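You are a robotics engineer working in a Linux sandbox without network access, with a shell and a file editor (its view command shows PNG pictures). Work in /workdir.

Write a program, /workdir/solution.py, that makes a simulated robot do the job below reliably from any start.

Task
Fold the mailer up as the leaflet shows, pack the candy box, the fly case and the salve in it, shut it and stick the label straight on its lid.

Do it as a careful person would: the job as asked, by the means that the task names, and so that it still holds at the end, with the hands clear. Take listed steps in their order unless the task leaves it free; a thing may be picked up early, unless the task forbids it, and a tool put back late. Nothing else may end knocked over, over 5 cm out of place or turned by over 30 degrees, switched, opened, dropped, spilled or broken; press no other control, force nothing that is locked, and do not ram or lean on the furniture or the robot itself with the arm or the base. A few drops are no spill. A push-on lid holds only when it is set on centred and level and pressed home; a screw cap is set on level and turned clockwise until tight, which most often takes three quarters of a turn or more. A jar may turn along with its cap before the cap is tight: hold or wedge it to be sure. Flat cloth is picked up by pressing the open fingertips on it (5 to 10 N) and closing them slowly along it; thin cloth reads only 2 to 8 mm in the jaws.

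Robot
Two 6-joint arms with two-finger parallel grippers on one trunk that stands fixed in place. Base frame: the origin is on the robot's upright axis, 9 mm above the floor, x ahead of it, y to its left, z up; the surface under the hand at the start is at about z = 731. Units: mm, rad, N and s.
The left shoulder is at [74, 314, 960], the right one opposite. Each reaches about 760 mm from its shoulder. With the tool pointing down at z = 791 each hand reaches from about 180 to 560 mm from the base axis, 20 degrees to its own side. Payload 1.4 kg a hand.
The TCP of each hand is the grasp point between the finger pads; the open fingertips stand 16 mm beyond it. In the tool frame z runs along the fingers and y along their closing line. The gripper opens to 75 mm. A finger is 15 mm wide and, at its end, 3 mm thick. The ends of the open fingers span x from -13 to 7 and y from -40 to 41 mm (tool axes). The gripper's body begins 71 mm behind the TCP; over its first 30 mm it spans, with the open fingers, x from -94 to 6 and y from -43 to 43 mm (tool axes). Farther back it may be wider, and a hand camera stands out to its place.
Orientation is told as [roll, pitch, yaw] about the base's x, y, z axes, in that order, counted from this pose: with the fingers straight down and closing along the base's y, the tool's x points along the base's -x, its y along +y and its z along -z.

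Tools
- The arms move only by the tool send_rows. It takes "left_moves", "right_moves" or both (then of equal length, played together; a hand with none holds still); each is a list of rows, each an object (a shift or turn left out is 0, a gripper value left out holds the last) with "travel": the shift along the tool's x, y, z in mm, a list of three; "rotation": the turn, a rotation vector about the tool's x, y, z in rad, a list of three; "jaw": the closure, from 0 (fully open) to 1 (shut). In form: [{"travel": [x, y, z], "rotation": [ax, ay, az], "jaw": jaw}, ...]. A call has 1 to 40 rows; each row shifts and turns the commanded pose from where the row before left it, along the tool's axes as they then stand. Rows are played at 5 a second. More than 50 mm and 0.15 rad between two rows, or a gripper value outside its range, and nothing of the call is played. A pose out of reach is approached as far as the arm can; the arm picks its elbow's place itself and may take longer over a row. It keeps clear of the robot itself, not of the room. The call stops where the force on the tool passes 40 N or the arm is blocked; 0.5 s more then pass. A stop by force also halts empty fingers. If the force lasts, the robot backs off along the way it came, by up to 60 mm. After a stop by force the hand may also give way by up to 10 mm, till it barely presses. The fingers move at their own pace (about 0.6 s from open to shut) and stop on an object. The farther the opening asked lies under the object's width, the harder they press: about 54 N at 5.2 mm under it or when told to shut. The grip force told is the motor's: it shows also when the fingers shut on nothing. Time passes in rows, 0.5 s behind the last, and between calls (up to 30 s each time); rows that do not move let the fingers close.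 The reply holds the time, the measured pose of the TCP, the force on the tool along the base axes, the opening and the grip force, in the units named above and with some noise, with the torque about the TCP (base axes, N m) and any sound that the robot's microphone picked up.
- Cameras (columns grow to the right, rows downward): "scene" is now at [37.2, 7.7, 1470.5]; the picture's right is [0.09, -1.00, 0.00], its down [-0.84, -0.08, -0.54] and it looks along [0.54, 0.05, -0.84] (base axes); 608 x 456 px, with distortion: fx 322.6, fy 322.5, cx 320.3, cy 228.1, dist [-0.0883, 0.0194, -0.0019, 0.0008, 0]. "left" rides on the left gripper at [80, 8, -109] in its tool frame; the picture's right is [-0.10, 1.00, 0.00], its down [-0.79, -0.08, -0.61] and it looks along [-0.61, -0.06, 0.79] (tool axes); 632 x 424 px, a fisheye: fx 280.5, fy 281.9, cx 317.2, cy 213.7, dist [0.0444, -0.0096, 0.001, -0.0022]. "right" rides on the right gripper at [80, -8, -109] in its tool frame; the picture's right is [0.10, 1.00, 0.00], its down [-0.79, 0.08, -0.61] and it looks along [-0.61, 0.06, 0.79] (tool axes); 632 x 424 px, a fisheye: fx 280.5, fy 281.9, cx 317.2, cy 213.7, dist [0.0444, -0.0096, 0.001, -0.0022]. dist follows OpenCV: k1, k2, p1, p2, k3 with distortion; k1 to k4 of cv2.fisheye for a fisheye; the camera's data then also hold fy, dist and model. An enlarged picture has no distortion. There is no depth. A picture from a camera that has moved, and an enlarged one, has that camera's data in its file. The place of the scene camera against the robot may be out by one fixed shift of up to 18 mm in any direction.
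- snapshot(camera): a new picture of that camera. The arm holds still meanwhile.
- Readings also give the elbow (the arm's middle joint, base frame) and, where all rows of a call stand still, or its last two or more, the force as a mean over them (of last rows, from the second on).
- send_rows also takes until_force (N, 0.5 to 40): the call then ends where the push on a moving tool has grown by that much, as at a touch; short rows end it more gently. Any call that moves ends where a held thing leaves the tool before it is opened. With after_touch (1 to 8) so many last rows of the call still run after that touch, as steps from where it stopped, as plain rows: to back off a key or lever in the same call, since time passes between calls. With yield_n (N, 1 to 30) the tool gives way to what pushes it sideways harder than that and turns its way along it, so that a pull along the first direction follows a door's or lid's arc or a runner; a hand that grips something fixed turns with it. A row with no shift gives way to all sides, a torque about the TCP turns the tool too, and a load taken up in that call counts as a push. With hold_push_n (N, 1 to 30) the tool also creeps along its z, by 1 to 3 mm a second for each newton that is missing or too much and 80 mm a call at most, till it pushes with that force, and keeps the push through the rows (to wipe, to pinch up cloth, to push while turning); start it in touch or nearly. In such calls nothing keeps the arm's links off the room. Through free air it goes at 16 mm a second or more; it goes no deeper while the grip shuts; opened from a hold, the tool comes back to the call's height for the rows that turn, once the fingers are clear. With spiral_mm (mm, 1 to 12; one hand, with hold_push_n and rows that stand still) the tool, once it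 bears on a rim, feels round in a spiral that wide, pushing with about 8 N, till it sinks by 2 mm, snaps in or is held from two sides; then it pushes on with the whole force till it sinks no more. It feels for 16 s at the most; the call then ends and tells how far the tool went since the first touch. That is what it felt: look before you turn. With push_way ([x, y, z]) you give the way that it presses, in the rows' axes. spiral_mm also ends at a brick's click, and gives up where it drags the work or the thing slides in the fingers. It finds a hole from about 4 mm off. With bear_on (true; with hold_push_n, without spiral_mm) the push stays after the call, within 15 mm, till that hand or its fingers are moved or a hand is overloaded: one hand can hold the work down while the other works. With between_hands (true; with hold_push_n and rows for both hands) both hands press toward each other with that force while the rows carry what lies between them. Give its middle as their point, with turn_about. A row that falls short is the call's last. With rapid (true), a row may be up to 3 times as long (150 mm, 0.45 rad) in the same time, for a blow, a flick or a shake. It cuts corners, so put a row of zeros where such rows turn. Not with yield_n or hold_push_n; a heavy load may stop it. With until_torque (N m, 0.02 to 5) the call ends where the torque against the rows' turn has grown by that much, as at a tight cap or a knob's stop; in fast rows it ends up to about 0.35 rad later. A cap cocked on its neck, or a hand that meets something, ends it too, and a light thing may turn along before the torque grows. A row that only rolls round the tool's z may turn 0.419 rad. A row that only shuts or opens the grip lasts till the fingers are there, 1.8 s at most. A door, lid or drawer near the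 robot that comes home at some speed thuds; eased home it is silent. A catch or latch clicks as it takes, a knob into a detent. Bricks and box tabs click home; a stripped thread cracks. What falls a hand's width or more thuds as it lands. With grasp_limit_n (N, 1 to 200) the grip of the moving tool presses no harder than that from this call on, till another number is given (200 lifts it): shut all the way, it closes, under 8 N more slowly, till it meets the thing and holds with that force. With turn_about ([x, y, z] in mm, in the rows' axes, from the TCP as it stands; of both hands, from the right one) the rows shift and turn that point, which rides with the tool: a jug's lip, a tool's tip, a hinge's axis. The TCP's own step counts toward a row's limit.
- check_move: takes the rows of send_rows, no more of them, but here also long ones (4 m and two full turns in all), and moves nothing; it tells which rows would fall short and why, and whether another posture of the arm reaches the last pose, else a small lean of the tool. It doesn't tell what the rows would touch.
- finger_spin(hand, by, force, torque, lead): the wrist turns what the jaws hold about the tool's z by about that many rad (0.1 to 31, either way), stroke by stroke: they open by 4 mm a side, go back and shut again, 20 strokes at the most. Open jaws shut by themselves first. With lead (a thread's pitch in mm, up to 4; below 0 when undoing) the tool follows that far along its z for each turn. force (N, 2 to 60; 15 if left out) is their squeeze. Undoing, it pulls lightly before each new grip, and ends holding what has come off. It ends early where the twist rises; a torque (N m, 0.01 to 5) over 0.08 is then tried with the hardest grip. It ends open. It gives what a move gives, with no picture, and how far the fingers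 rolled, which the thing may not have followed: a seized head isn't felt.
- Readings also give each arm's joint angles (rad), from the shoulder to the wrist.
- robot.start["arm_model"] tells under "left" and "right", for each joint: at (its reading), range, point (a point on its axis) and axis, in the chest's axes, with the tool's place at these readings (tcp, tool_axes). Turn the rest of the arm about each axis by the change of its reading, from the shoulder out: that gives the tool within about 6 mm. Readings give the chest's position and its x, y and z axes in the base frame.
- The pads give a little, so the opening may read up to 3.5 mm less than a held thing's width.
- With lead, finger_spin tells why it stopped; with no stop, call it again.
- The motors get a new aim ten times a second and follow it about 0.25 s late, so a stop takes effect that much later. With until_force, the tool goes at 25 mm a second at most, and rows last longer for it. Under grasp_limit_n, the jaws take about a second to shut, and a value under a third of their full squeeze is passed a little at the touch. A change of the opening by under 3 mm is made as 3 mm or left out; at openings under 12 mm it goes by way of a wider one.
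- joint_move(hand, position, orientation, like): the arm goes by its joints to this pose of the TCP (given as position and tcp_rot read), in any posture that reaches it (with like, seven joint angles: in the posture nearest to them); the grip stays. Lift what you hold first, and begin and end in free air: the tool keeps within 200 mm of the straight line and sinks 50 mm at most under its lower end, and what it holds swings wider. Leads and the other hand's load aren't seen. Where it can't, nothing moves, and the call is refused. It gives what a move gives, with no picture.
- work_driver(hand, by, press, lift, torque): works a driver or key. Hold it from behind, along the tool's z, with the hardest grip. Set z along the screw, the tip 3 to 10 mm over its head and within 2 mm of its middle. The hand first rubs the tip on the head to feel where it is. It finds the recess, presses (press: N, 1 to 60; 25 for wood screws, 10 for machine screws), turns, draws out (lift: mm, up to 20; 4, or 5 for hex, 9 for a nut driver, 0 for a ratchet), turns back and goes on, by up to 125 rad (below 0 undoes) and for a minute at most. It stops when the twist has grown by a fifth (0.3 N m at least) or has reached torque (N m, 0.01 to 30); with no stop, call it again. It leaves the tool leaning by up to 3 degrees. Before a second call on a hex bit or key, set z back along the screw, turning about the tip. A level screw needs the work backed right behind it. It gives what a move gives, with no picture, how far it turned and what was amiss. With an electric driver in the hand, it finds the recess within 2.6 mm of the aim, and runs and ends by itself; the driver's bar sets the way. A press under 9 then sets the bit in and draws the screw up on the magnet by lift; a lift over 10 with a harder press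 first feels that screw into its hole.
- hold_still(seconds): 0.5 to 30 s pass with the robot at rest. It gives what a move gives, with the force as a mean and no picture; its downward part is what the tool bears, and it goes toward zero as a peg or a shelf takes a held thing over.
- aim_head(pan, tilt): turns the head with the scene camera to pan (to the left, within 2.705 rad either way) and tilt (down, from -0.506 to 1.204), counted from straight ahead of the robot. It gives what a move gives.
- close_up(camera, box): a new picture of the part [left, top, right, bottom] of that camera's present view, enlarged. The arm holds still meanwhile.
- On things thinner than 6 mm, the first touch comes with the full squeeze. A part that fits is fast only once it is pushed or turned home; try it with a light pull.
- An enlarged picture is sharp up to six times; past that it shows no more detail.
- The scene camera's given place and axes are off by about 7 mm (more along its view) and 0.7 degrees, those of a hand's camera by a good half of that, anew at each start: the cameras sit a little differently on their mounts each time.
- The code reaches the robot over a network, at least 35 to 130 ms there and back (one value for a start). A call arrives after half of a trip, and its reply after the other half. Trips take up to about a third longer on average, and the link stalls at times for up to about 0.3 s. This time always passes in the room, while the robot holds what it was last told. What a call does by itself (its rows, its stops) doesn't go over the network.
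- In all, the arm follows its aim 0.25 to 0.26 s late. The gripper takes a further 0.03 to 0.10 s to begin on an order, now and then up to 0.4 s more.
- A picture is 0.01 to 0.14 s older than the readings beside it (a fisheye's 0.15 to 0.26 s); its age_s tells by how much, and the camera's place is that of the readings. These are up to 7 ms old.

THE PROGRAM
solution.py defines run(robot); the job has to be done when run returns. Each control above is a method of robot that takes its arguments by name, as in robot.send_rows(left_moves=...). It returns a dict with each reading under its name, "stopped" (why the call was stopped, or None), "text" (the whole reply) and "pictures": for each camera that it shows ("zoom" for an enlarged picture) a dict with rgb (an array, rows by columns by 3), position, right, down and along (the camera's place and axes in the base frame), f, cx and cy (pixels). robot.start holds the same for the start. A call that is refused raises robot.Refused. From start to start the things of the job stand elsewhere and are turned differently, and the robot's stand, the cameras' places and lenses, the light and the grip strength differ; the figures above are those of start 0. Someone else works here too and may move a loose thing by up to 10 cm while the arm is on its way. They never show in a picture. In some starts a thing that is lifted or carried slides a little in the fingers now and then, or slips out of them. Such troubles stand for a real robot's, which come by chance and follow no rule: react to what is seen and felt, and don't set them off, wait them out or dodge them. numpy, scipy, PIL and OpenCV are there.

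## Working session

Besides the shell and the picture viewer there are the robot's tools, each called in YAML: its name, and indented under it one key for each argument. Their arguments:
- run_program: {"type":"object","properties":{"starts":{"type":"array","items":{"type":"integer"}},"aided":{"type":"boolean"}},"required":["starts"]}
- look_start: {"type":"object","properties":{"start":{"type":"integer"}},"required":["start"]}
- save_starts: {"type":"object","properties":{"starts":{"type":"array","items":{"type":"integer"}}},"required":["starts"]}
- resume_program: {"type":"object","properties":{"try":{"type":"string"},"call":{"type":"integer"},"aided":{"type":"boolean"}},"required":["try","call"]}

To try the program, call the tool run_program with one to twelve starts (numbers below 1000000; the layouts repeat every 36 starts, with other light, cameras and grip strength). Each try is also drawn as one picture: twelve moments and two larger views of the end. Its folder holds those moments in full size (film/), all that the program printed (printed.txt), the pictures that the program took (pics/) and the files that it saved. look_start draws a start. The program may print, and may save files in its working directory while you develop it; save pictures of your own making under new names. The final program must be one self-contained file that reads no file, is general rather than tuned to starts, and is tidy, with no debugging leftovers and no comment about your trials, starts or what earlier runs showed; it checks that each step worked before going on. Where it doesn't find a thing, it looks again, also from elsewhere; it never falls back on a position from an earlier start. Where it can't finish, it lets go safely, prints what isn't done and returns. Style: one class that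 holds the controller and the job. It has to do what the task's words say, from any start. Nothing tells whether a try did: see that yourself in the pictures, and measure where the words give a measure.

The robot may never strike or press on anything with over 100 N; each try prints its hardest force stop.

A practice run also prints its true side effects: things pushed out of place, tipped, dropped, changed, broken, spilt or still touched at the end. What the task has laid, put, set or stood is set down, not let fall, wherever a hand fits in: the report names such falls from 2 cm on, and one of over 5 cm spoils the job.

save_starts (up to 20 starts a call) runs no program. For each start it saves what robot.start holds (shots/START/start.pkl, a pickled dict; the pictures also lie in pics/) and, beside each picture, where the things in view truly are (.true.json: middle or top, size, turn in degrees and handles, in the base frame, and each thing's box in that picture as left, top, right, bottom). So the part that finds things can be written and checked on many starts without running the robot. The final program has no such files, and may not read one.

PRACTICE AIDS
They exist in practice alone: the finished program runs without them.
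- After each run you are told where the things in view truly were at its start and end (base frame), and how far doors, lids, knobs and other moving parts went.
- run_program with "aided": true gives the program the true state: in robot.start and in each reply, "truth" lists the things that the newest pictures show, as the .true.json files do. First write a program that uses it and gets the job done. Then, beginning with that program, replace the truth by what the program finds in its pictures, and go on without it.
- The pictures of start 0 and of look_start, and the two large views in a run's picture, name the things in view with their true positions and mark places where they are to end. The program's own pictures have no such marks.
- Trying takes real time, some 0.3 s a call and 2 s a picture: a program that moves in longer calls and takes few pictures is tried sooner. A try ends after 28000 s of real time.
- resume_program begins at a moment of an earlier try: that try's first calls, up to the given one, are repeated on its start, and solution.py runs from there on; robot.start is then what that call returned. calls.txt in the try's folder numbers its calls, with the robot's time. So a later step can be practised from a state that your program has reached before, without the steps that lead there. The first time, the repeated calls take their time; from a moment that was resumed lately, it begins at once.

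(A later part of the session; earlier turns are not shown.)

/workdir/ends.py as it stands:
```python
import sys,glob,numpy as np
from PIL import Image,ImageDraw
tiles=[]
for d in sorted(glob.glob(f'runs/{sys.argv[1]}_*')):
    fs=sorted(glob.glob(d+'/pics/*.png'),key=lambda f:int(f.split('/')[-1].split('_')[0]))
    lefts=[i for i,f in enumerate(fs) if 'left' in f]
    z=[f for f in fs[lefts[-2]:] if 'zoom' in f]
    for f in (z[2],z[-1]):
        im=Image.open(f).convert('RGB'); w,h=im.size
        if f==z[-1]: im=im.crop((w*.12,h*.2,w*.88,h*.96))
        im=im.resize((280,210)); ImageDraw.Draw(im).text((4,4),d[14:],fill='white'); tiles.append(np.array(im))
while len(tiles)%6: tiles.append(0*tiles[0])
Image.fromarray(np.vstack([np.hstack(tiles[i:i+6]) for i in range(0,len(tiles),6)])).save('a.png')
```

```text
truly, at the end (base frame, mm): mailer middle [450.0, 62.0, 741.0], turned -90.0 degrees; label middle [452.0, 42.0, 799.0], turned -90.0 degrees; mailer left wall top middle [450.0, 153.0, 799.0], turned to 83.1 degrees (shut 90.0, open 0.0); mailer left front ear middle [420.0, 152.0, 769.0], turned to 89.4 degrees (shut 90.0, open 0.0); mailer left outer wall middle [450.0, 156.0, 770.0], turned to 89.6 degrees (shut 90.0, open 0.0); mailer left inner wall middle [450.0, 149.0, 772.0], turned to 96.1 degrees (shut 90.0, open 0.0); mailer left lid wing middle [451.0, 143.0, 776.0], turned to 93.9 degrees (shut 90.0, open 0.0); label feeder middle [564.0, -272.0, 777.0], turned -61.0 degrees; mailer front wall middle [398.0, 62.0, 770.0], turned to 89.3 degrees (shut 90.0, open 0.0); mailer tuck flap middle [401.0, 62.0, 769.0], turned to 88.1 degrees (shut 90.0, open 0.0); mailer leaflet middle [662.0, 317.0, 872.0], turned -90.0 degrees; mailer lid middle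 [450.0, 62.0, 797.0], turned to 91.5 degrees (shut 90.0, open 0.0)
truly, parts that move: mailer front wall turns from 90 (shut) to 0 (open) degrees: 0 at the start, 0 to 146.9 on the way, 89.3 at the end; mailer left front ear turns from 90 (shut) to 0 (open) degrees: -0 at the start, -27.9 to 155.1 on the way, 89.4 at the end; mailer left outer wall turns from 90 (shut) to 0 (open) degrees: -0 at the start, -0 to 90.5 on the way, 89.6 at the end; mailer right front ear turns from 90 (shut) to 0 (open) degrees: -0 at the start, -27.9 to 164 on the way, 89.4 at the end; mailer left wall top turns from 90 (shut) to 0 (open) degrees: -0 at the start, -1.6 to 94.2 on the way, 83.1 at the end; mailer back wall turns from 90 (shut) to 0 (open) degrees: -0 at the start, -0.1 to 150.5 on the way, 91.2 at the end; mailer right outer wall turns from 90 (shut) to 0 (open) degrees: -0 at the start, -0 to 90.5 on the way, 89.5 at the end; mailer left inner wall turns from 90 (shut) to 0 (open) degrees: -0 at the start, -0 to 136 on the way, 96.1 at the end
The mailer is folded, packed, shut and labelled.

start 1471: the program ran to its end; ended at 1371 s after 832 calls; force stops 0; side effects: none; picture: runs/126_start1471/film.png
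truly, at the start (base frame, mm): mailer middle [351.0, -152.0, 750.0], turned -100.0 degrees; candy box middle [496.0, 157.0, 757.0], turned -129.0 degrees; mailer inside top [355.0, -153.0, 752.0], turned -100.0 degrees; fly case middle [498.0, 289.0, 757.0], turned 130.0 degrees; salve middle [376.0, 140.0, 757.0], turned -51.0 degrees; label middle [405.0, -332.0, 824.0], turned -127.0 degrees; mailer right outer wall middle [329.0, -273.0, 750.0], turned to -0.0 degrees (shut 90.0, open 0.0); mailer front wall middle [272.0, -138.0, 750.0], turned to 0.0 degrees (shut 90.0, open 0.0); mailer left inner wall middle [385.0, 31.0, 750.0], turned to -0.0 degrees (shut 90.0, open 0.0); mailer right front ear middle [253.0, -248.0, 750.0], turned to -0.0 degrees (shut 90.0, open 0.0); mailer back wall middle [430.0, -167.0, 750.0], turned to -0.0 degrees (shut 90.0, open 0.0); mailer right wall top middle [323.0, -305.0, 750.0], turned to -0.0 degrees (shut 90.0, open 0.0); mailer right back ear middle [408.0, -277.0, 750.0], turned to 0.0 degrees (shut 90.0, open 0.0); mailer left wall top middle [379.0, 0.0, 750.0], turned to -0.0 degrees (shut 90.0, open 0.0); mailer left front ear middle [293.0, -27.0, 750.0], turned to -0.0 degrees (shut 90.0, open 0.0); mailer right inner wall middle [317.0, -336.0, 750.0], turned to -0.0 degrees (shut 90.0, open 0.0)
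truly, at the end (base frame, mm): mailer middle [433.0, 45.0, 750.0], turned -91.0 degrees; label middle [434.0, 21.0, 808.0], turned -91.0 degrees; label feeder middle [441.0, -360.0, 786.0], turned -127.0 degrees; mailer left wall top middle [435.0, 135.0, 809.0], turned to 83.6 degrees (shut 90.0, open 0.0); mailer left front ear middle [406.0, 135.0, 778.0], turned to 89.4 degrees (shut 90.0, open 0.0); mailer left outer wall middle [435.0, 138.0, 780.0], turned to 89.6 degrees (shut 90.0, open 0.0); mailer left inner wall middle [435.0, 131.0, 781.0], turned to 95.7 degrees (shut 90.0, open 0.0); mailer left lid wing middle [436.0, 126.0, 785.0], turned to 92.7 degrees (shut 90.0, open 0.0); mailer front wall middle [381.0, 46.0, 779.0], turned to 89.3 degrees (shut 90.0, open 0.0); mailer right wall top middle [431.0, -46.0, 808.0], turned to 87.6 degrees (shut 90.0, open 0.0); mailer tuck flap middle [384.0, 46.0, 778.0], turned to 88.0 degrees (shut 90.0, open 0.0); mailer right front ear middle [402.0, -45.0, 778.0], turned to 89.4 degrees (shut 90.0, open 0.0)
truly, parts that move: mailer right outer wall turns from 90 (shut) to 0 (open) degrees: -0 at the start, -0 to 90.5 on the way, 89.5 at the end; mailer front wall turns from 90 (shut) to 0 (open) degrees: 0 at the start, 0 to 146.8 on the way, 89.3 at the end; mailer left inner wall turns from 90 (shut) to 0 (open) degrees: -0 at the start, -0 to 136.5 on the way, 95.7 at the end; mailer right front ear turns from 90 (shut) to 0 (open) degrees: -0 at the start, -27.9 to 162.4 on the way, 89.4 at the end; mailer back wall turns from 90 (shut) to 0 (open) degrees: -0 at the start, -1.9 to 157.8 on the way, 91.2 at the end; mailer right wall top turns from 90 (shut) to 0 (open) degrees: -0 at the start,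 -0.4 to 93.7 on the way, 87.6 at the end; mailer right back ear turns from 90 (shut) to 0 (open) degrees: 0 at the start, -62.8 to 168 on the way, 89.5 at the end; mailer left wall top turns from 90 (shut) to 0 (open) degrees: -0 at the start, -0.9 to 93.4 on the way, 83.6 at the end
The mailer is folded, packed, shut and labelled.

start 1472: the program ran to its end; ended at 1421 s after 877 calls; force stops 0; side effects: none; picture: runs/126_start1472/film.png
truly, at the start (base frame, mm): mailer middle [426.0, 133.0, 742.0], turned -141.0 degrees; candy box middle [563.0, 441.0, 749.0], turned -130.0 degrees; mailer inside top [428.0, 130.0, 743.0], turned -141.0 degrees; fly case middle [404.0, 411.0, 749.0], turned 117.0 degrees; salve middle [510.0, 342.0, 749.0], turned -152.0 degrees; label middle [483.0, -214.0, 816.0], turned -112.0 degrees; mailer right inner wall middle [280.0, 17.0, 742.0], turned to 0.0 degrees (shut 90.0, open 0.0); mailer right wall top middle [305.0, 36.0, 742.0], turned to -0.0 degrees (shut 90.0, open 0.0); mailer right outer wall middle [330.0, 57.0, 742.0], turned to -0.0 degrees (shut 90.0, open 0.0); mailer right back ear middle [387.0, 1.0, 742.0], turned to 0.0 degrees (shut 90.0, open 0.0); mailer right front ear middle [288.0, 125.0, 742.0], turned to -0.0 degrees (shut 90.0, open 0.0); mailer right lid wing middle [445.0, -56.0, 742.0], turned to 0.0 degrees (shut 90.0, open 0.0); mailer back wall middle [476.0, 70.0, 742.0], turned to -0.0 degrees (shut 90.0, open 0.0); mailer front wall middle [375.0, 196.0, 742.0], turned to 0.0 degrees (shut 90.0, open 0.0); mailer lid middle [525.0, 9.0, 742.0], turned to -0.0 degrees (shut 90.0, open 0.0); mailer tuck flap middle [572.0, -50.0, 742.0], turned to -0.0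 degrees (shut 90.0, open 0.0)
truly, at the end (base frame, mm): mailer middle [425.0, 67.0, 742.0], turned -91.0 degrees; label middle [423.0, 44.0, 799.0], turned -91.0 degrees; mailer left wall top middle [427.0, 157.0, 801.0], turned to 80.5 degrees (shut 90.0, open 0.0); mailer left front ear middle [397.0, 157.0, 770.0], turned to 89.4 degrees (shut 90.0, open 0.0); mailer left outer wall middle [427.0, 160.0, 771.0], turned to 89.6 degrees (shut 90.0, open 0.0); mailer left inner wall middle [426.0, 153.0, 773.0], turned to 98.7 degrees (shut 90.0, open 0.0); mailer left lid wing middle [427.0, 146.0, 777.0], turned to 96.1 degrees (shut 90.0, open 0.0); label feeder middle [525.0, -230.0, 778.0], turned -112.0 degrees; mailer front wall middle [373.0, 68.0, 771.0], turned to 89.3 degrees (shut 90.0, open 0.0); mailer tuck flap middle [376.0, 68.0, 770.0], turned to 88.1 degrees (shut 90.0, open 0.0); mailer lid middle [425.0, 67.0, 798.0], turned to 91.5 degrees (shut 90.0, open 0.0)
truly, parts that move: mailer right inner wall turns from 90 (shut) to 0 (open) degrees: 0 at the start, 0 to 135.7 on the way, 92.7 at the end; mailer right wall top turns from 90 (shut) to 0 (open) degrees: -0 at the start, -0.1 to 93.3 on the way, 86.6 at the end; mailer right outer wall turns from 90 (shut) to 0 (open) degrees: -0 at the start, -0 to 90.5 on the way, 89.5 at the end; mailer right back ear turns from 90 (shut) to 0 (open) degrees: 0 at the start, -46 to 164.9 on the way, 89.5 at the end; mailer right front ear turns from 90 (shut) to 0 (open) degrees: -0 at the start, -27.9 to 161 on the way, 89.4 at the end; mailer right lid wing turns from 90 (shut) to 0 (open) degrees: 0 at the start, -13 to 160.5 on the way, 94.4 at the end; mailer back wall turns from 90 (shut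) to 0 (open) degrees: -0 at the start, -0.1 to 152.9 on the way, 91.2 at the end; mailer front wall turns from 90 (shut) to 0 (open) degrees: 0 at the start, 0 to 146.9 on the way, 89.3 at the end
The mailer is folded, packed, shut and labelled.

start 1473: the program ran to its end; ended at 1382 s after 874 calls; force stops 0; side effects: none; picture: runs/126_start1473/film.png
truly, at the start (base frame, mm): mailer middle [339.0, 0.0, 745.0], turned -66.0 degrees; candy box middle [213.0, 401.0, 752.0], turned 134.0 degrees; mailer inside top [343.0, 2.0, 746.0], turned -66.0 degrees; fly case middle [383.0, 340.0, 752.0], turned 84.0 degrees; salve middle [301.0, 304.0, 752.0], turned 8.0 degrees; label middle [551.0, -189.0, 818.0], turned -112.0 degrees; mailer front wall middle [266.0, -32.0, 745.0], turned to 0.0 degrees (shut 90.0, open 0.0); mailer left front ear middle [221.0, 71.0, 745.0], turned to -0.0 degrees (shut 90.0, open 0.0); mailer left inner wall middle [263.0, 171.0, 745.0], turned to -0.0 degrees (shut 90.0, open 0.0); mailer right front ear middle [312.0, -134.0, 745.0], turned to -0.0 degrees (shut 90.0, open 0.0); mailer left outer wall middle [289.0, 112.0, 745.0], turned to -0.0 degrees (shut 90.0, open 0.0); mailer left back ear middle [366.0, 135.0, 745.0], turned to 0.0 degrees (shut 90.0, open 0.0); mailer left wall top middle [276.0, 142.0, 745.0], turned to -0.0 degrees (shut 90.0, open 0.0); mailer back wall middle [413.0, 33.0, 745.0], turned to -0.0 degrees (shut 90.0, open 0.0); mailer right outer wall middle [389.0, -112.0, 745.0], turned to -0.0 degrees (shut 90.0, open 0.0); mailer left lid wing middle [443.0, 160.0, 745.0], turned to 0.0 degrees (shut 90.0, open 0.0)
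truly, at the end (base frame, mm): mailer middle [421.0, 105.0, 745.0], turned -88.0 degrees; label middle [425.0, 85.0, 802.0], turned -88.0 degrees; mailer left wall top middle [417.0, 195.0, 803.0], turned to 82.0 degrees (shut 90.0, open 0.0); mailer leaflet middle [530.0, 465.0, 876.0], turned -76.0 degrees; mailer left front ear middle [388.0, 193.0, 772.0], turned to 89.4 degrees (shut 90.0, open 0.0); mailer left outer wall middle [417.0, 198.0, 774.0], turned to 89.6 degrees (shut 90.0, open 0.0); mailer left inner wall middle [418.0, 191.0, 775.0], turned to 97.2 degrees (shut 90.0, open 0.0); mailer left lid wing middle [419.0, 186.0, 779.0], turned to 91.5 degrees (shut 90.0, open 0.0); mailer front wall middle [369.0, 102.0, 773.0], turned to 89.3 degrees (shut 90.0, open 0.0); mailer tuck flap middle [373.0, 102.0, 772.0], turned to 88.1 degrees (shut 90.0, open 0.0); mailer lid middle [422.0, 105.0, 800.0], turned to 91.5 degrees (shut 90.0, open 0.0); mailer back wall middle [472.0, 107.0, 774.0], turned to 91.2 degrees (shut 90.0, open 0.0)
truly, parts that move: mailer front wall turns from 90 (shut) to 0 (open) degrees: 0 at the start, 0 to 146.9 on the way, 89.3 at the end; mailer left front ear turns from 90 (shut) to 0 (open) degrees: -0 at the start, -27.9 to 153.1 on the way, 89.4 at the end; mailer left inner wall turns from 90 (shut) to 0 (open) degrees: -0 at the start, -0 to 134.7 on the way, 97.2 at the end; mailer right front ear turns from 90 (shut) to 0 (open) degrees: -0 at the start, -27.9 to 160.5 on the way, 89.4 at the end; mailer left outer wall turns from 90 (shut) to 0 (open) degrees: -0 at the start, -0 to 90.5 on the way, 89.6 at the end; mailer left back ear turns from 90 (shut) to 0 (open) degrees: 0 at the start, -16.6 to 154.1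 on the way, 89.5 at the end; mailer left wall top turns from 90 (shut) to 0 (open) degrees: -0 at the start, -0.2 to 92.7 on the way, 82 at the end; mailer back wall turns from 90 (shut) to 0 (open) degrees: -0 at the start, -0.1 to 150.6 on the way, 91.2 at the end
The mailer is folded, packed, shut and labelled.

start 1474: the program ran to its end; ended at 1407 s after 861 calls; force stops 0; side effects: none; picture: runs/126_start1474/film.png
truly, at the start (base frame, mm): mailer middle [419.0, 33.0, 748.0], turned -67.0 degrees; candy box middle [538.0, 513.0, 755.0], turned -11.0 degrees; mailer inside top [423.0, 35.0, 749.0], turned -67.0 degrees; fly case middle [507.0, 399.0, 755.0], turned -168.0 degrees; salve middle [486.0, 297.0, 755.0], turned 29.0 degrees; label middle [593.0, -174.0, 822.0], turned -76.0 degrees; mailer right front ear middle [389.0, -101.0, 748.0], turned to -0.0 degrees (shut 90.0, open 0.0); mailer right inner wall middle [490.0, -139.0, 748.0], turned to -0.0 degrees (shut 90.0, open 0.0); mailer right wall top middle [478.0, -110.0, 748.0], turned to -0.0 degrees (shut 90.0, open 0.0); mailer right outer wall middle [466.0, -80.0, 748.0], turned to -0.0 degrees (shut 90.0, open 0.0); mailer left inner wall middle [348.0, 205.0, 748.0], turned to -0.0 degrees (shut 90.0, open 0.0); mailer left wall top middle [360.0, 176.0, 748.0], turned to -0.0 degrees (shut 90.0, open 0.0); label feeder middle [637.0, -163.0, 784.0], turned -76.0 degrees; mailer front wall middle [345.0, 3.0, 748.0], turned to 0.0 degrees (shut 90.0, open 0.0)
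truly, at the end (base frame, mm): mailer middle [421.0, 60.0, 748.0], turned -90.0 degrees; label middle [425.0, 36.0, 805.0], turned -90.0 degrees; mailer left wall top middle [421.0, 150.0, 806.0], turned to 81.4 degrees (shut 90.0, open 0.0); mailer left front ear middle [391.0, 150.0, 776.0], turned to 89.4 degrees (shut 90.0, open 0.0); mailer left outer wall middle [421.0, 153.0, 777.0], turned to 89.6 degrees (shut 90.0, open 0.0); mailer left inner wall middle [421.0, 146.0, 779.0], turned to 97.8 degrees (shut 90.0, open 0.0); mailer left lid wing middle [422.0, 140.0, 782.0], turned to 94.4 degrees (shut 90.0, open 0.0); mailer front wall middle [369.0, 59.0, 777.0], turned to 89.3 degrees (shut 90.0, open 0.0); mailer tuck flap middle [372.0, 59.0, 776.0], turned to 88.1 degrees (shut 90.0, open 0.0); mailer lid middle [422.0, 60.0, 803.0], turned to 91.5 degrees (shut 90.0, open 0.0)
truly, parts that move: mailer right front ear turns from 90 (shut) to 0 (open) degrees: -0 at the start, -27.9 to 165 on the way, 89.4 at the end; mailer right inner wall turns from 90 (shut) to 0 (open) degrees: -0 at the start, -0 to 138 on the way, 91.5 at the end; mailer right wall top turns from 90 (shut) to 0 (open) degrees: -0 at the start, -0 to 94.3 on the way, 87.8 at the end; mailer right outer wall turns from 90 (shut) to 0 (open) degrees: -0 at the start, -0 to 90.5 on the way, 89.5 at the end; mailer left inner wall turns from 90 (shut) to 0 (open) degrees: -0 at the start, -0 to 139.3 on the way, 97.8 at the end; mailer left wall top turns from 90 (shut) to 0 (open) degrees: -0 at the start, -2.5 to 94.3 on the way, 81.4 at the end; mailer front wall turns from 90 (shut) to 0 (open) degrees: 0 at the start, 0 to 146.9 on the way, 89.3 at the end; mailer left outer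 wall turns from 90 (shut) to 0 (open) degrees: -0 at the start, -5.2 to 90.5 on the way, 89.6 at the end
The mailer is folded, packed, shut and labelled.

start 1475: the program ran to its end; ended at 1410 s after 848 calls; force stops 0; side effects: none; picture: runs/126_start1475/film.png
truly, at the start (base frame, mm): mailer middle [383.0, 83.0, 739.0], turned -121.0 degrees; candy box middle [484.0, 330.0, 746.0], turned -31.0 degrees; mailer inside top [386.0, 81.0, 740.0], turned -121.0 degrees; fly case middle [344.0, 369.0, 746.0], turned 175.0 degrees; salve middle [464.0, 450.0, 746.0], turned -63.0 degrees; label middle [484.0, -276.0, 813.0], turned -74.0 degrees; mailer left front ear middle [373.0, 221.0, 739.0], turned to -0.0 degrees (shut 90.0, open 0.0); mailer left wall top middle [463.0, 216.0, 739.0], turned to -0.0 degrees (shut 90.0, open 0.0); mailer left inner wall middle [479.0, 243.0, 739.0], turned to -0.0 degrees (shut 90.0, open 0.0); mailer left outer wall middle [446.0, 188.0, 739.0], turned to -0.0 degrees (shut 90.0, open 0.0); mailer front wall middle [314.0, 125.0, 739.0], turned to 0.0 degrees (shut 90.0, open 0.0); label feeder middle [528.0, -263.0, 775.0], turned -74.0 degrees; mailer left back ear middle [508.0, 139.0, 739.0], turned to 0.0 degrees (shut 90.0, open 0.0); mailer right front ear middle [257.0, 28.0, 739.0], turned to -0.0 degrees (shut 90.0, open 0.0); mailer back wall middle [452.0, 42.0, 739.0], turned to -0.0 degrees (shut 90.0, open 0.0); mailer right inner wall middle [287.0, -76.0, 739.0], turned to -0.0 degrees (shut 90.0, open 0.0)
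truly, at the end (base frame, mm): mailer middle [444.0, 50.0, 739.0], turned -87.0 degrees; label middle [447.0, 29.0, 796.0], turned -88.0 degrees; mailer left wall top middle [440.0, 140.0, 797.0], turned to 82.6 degrees (shut 90.0, open 0.0); label feeder middle [528.0, -263.0, 775.0], turned -74.0 degrees; mailer left front ear middle [411.0, 139.0, 767.0], turned to 89.4 degrees (shut 90.0, open 0.0); mailer left outer wall middle [440.0, 143.0, 768.0], turned to 89.6 degrees (shut 90.0, open 0.0); mailer left inner wall middle [440.0, 136.0, 769.0], turned to 96.6 degrees (shut 90.0, open 0.0); mailer left lid wing middle [442.0, 129.0, 774.0], turned to 97.2 degrees (shut 90.0, open 0.0); mailer front wall middle [393.0, 48.0, 768.0], turned to 89.3 degrees (shut 90.0, open 0.0); mailer tuck flap middle [396.0, 48.0, 767.0], turned to 88.1 degrees (shut 90.0, open 0.0)
truly, parts that move: mailer left front ear turns from 90 (shut) to 0 (open) degrees: -0 at the start, -27.9 to 155.3 on the way, 89.4 at the end; mailer left wall top turns from 90 (shut) to 0 (open) degrees: -0 at the start, -0.1 to 93.7 on the way, 82.6 at the end; mailer left inner wall turns from 90 (shut) to 0 (open) degrees: -0 at the start, -0 to 135 on the way, 96.6 at the end; mailer left outer wall turns from 90 (shut) to 0 (open) degrees: -0 at the start, -0.1 to 90.5 on the way, 89.6 at the end; mailer front wall turns from 90 (shut) to 0 (open) degrees: 0 at the start, 0 to 146.9 on the way, 89.3 at the end; mailer left back ear turns from 90 (shut) to 0 (open) degrees: 0 at the start, -17 to 151 on the way, 89.5 at the end; mailer right front ear turns from 90 (shut) to 0 (open) degrees: -0 at the start, -27.9 to 162.9 on the way, 89.4 at the end; mailer back wall turns from 90 (shut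) to 0 (open) degrees: -0 at the start, -0.1 to 150.3 on the way, 91.2 at the end
The mailer is folded, packed, shut and labelled.
```

```bash
cd /workdir && python3 ends.py 126; md5sum solution.py old/v124/solution.py; head -5 runs/126_start1468/calls.txt | cut -c1-250; echo; for d in runs/12[456]_start*; do n=$(grep -i -c -E "stopped|left the tool|thud" $d/calls.txt); [ "$n" != 0 ] && echo $d && grep -i -E "stopped|left the tool|thud" $d/calls.txt | cut -c1-200; done | head -70
```

```text
3046d804f4aded2faa00746b0dba3837  solution.py
3046d804f4aded2faa00746b0dba3837  old/v124/solution.py
1 1.6 s send_rows
2 2.5 s joint_move
3 3.3 s joint_move
4 4.6 s aim_head
5 4.8 s snapshot
```

View /workdir/a.png

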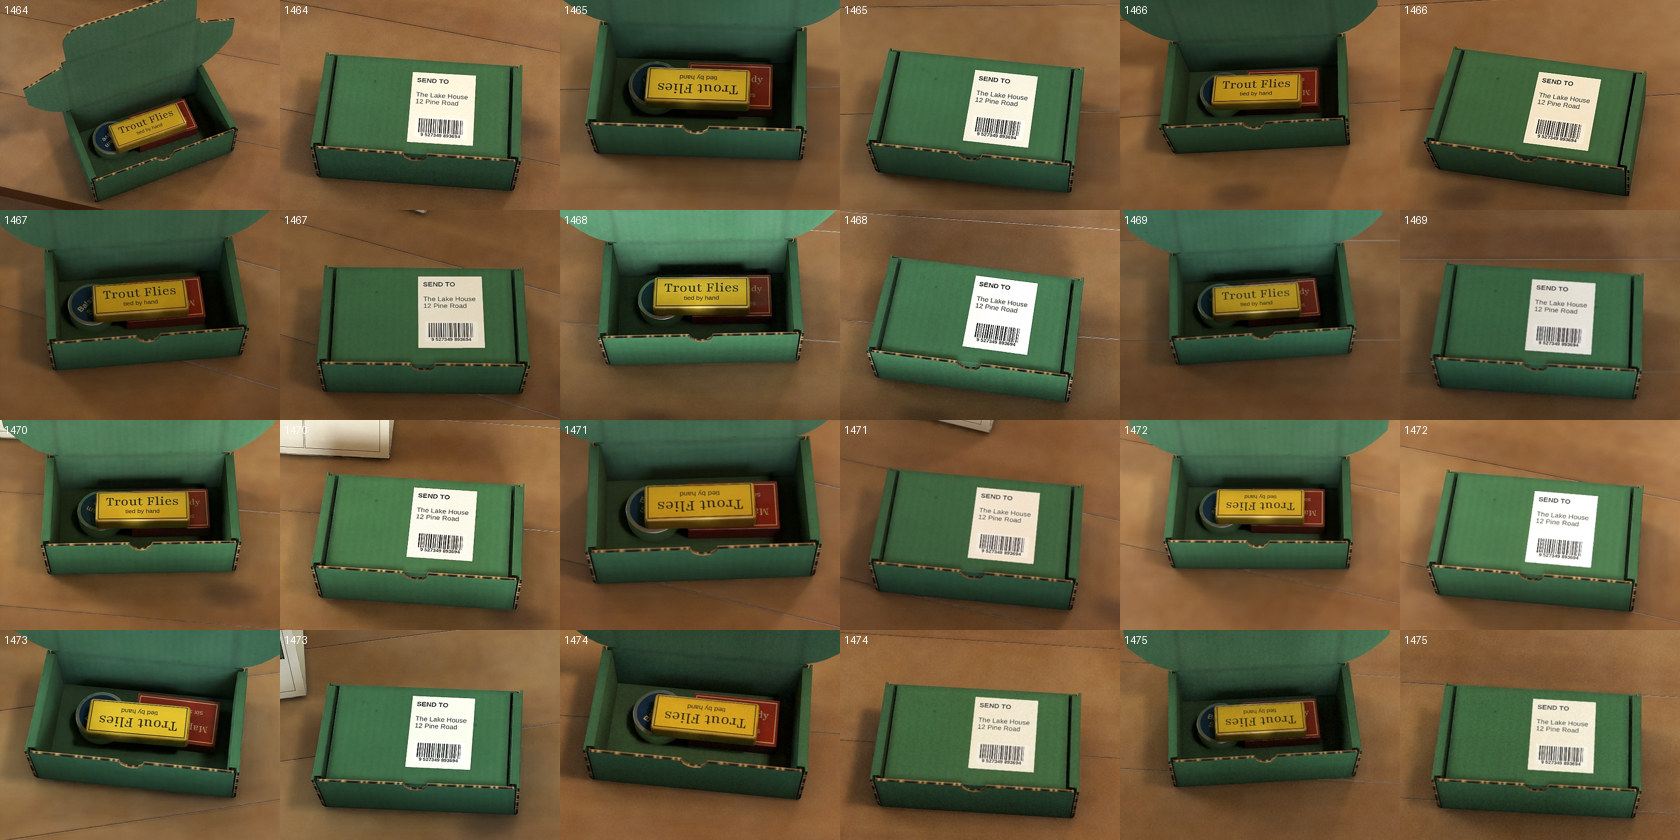

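```bash
cd /workdir && md5sum solution.py old/v124/solution.py && python3 lint.py; grep -n -E "^(import|from|class|def run)" solution.py; grep -n -i -E "truth|open\(|pickle|imwrite|DEV|debug|trial|earlier run|start [0-9]" solution.py; tail -45 solution.py; cat runs/12[456]_start*/printed.txt | sort | uniq -c
```

```text
3046d804f4aded2faa00746b0dba3837  solution.py
3046d804f4aded2faa00746b0dba3837  old/v124/solution.py
unused def run
unused def __init__
undefined set()
unused const []
long [] blank3 0 ['print(', 'print(']
9:import re
10:from contextlib import suppress
11:from functools import partial
12:from itertools import product
14:import cv2
15:import numpy as np
16:from scipy.optimize import least_squares
17:from scipy.spatial import cKDTree
18:from scipy.spatial.transform import Rotation as Rot
710:class Packer:
1933:def run(robot):
                break
        else:
            raise RuntimeError("the label does not get onto the lid")
        skew = heading(inv(self.box) @ label)
        self.attempt(SHUT, self.smooth_label, label)
        self.achieve("lid", 84, SHUT, self.shut_lid)
        if abs(skew) > 8:
            raise RuntimeError("the label sticks askew")

    # The whole job

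    def prepare(self):
        self.find_blank()
        self.find_room()
        for hand in HANDS:
            if not any(self.calibrate(hand) for _ in range(3)):
                raise RuntimeError(f"the {hand} hand's camera does not make out the blank")
        self.recentre()
        self.find_room()
        self.feeder = self.find("label")
        self.place_blank()

    def fold_up(self):
        self.fold_walls()
        self.fold_side("left")
        self.place_box(FOR_EARS)
        self.fold_side("right")

    def do_job(self):
        stages = {"laying the blank ready": self.prepare, "folding it up": self.fold_up, "packing": self.pack_all,
                  "shutting the lid": self.shut, "sticking the label on": self.label}
        try:
            for name in list(stages):
                stages[name]()
                del stages[name]
        except Exception as trouble:
            print(f"Stopped, as {trouble}. Not done: {', '.join(stages)}.")
            with suppress(RuntimeError, self.robot.Refused):
                self.let_go()
        else:
            print("The mailer is folded, packed, shut and labelled.")


def run(robot):
    Packer(robot).do_job()
     36 The mailer is folded, packed, shut and labelled.
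```

View /workdir/runs/126_start1475/film.png

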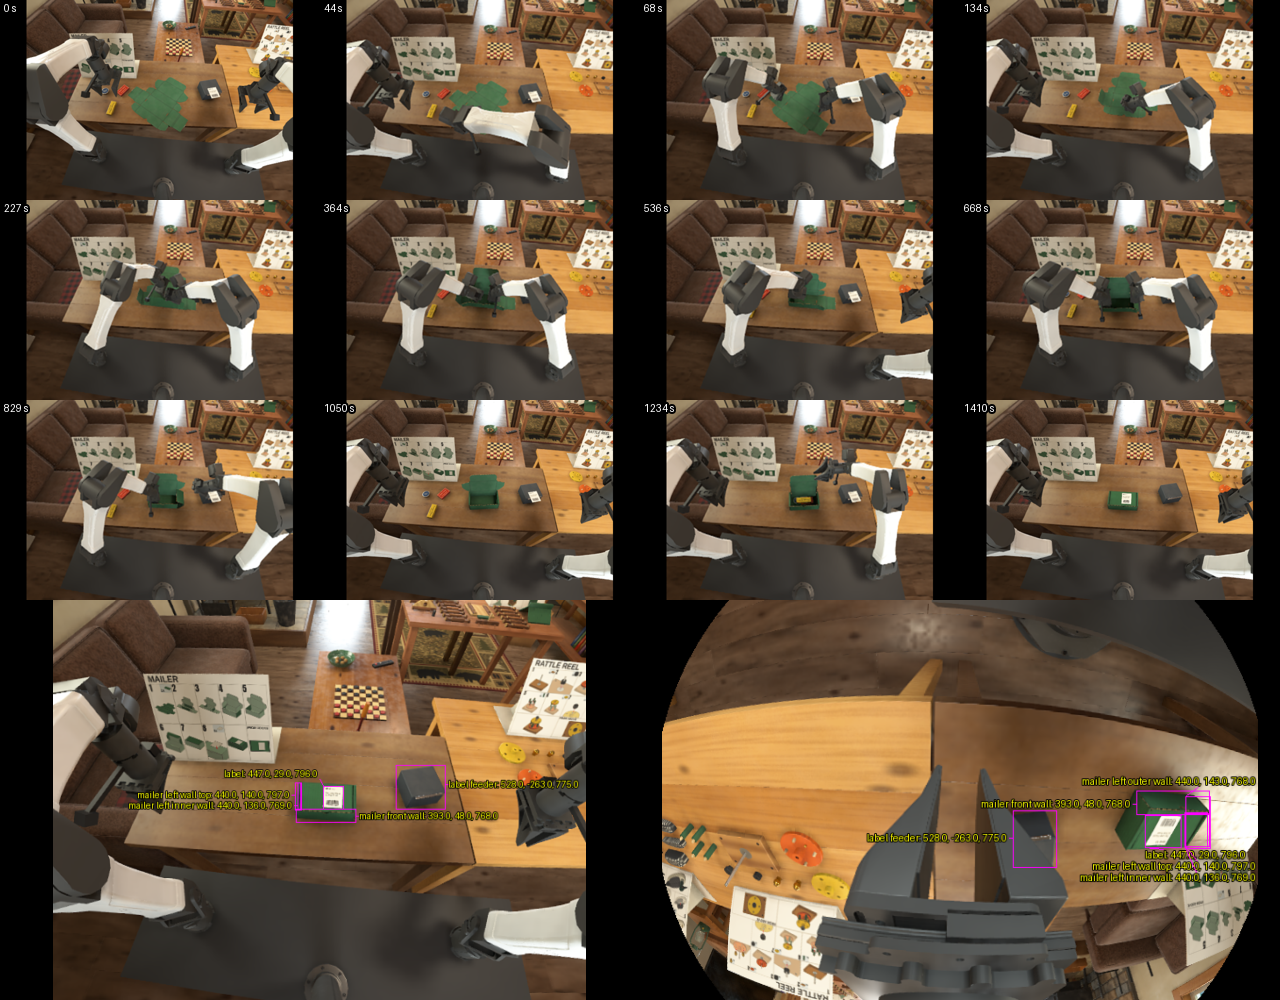

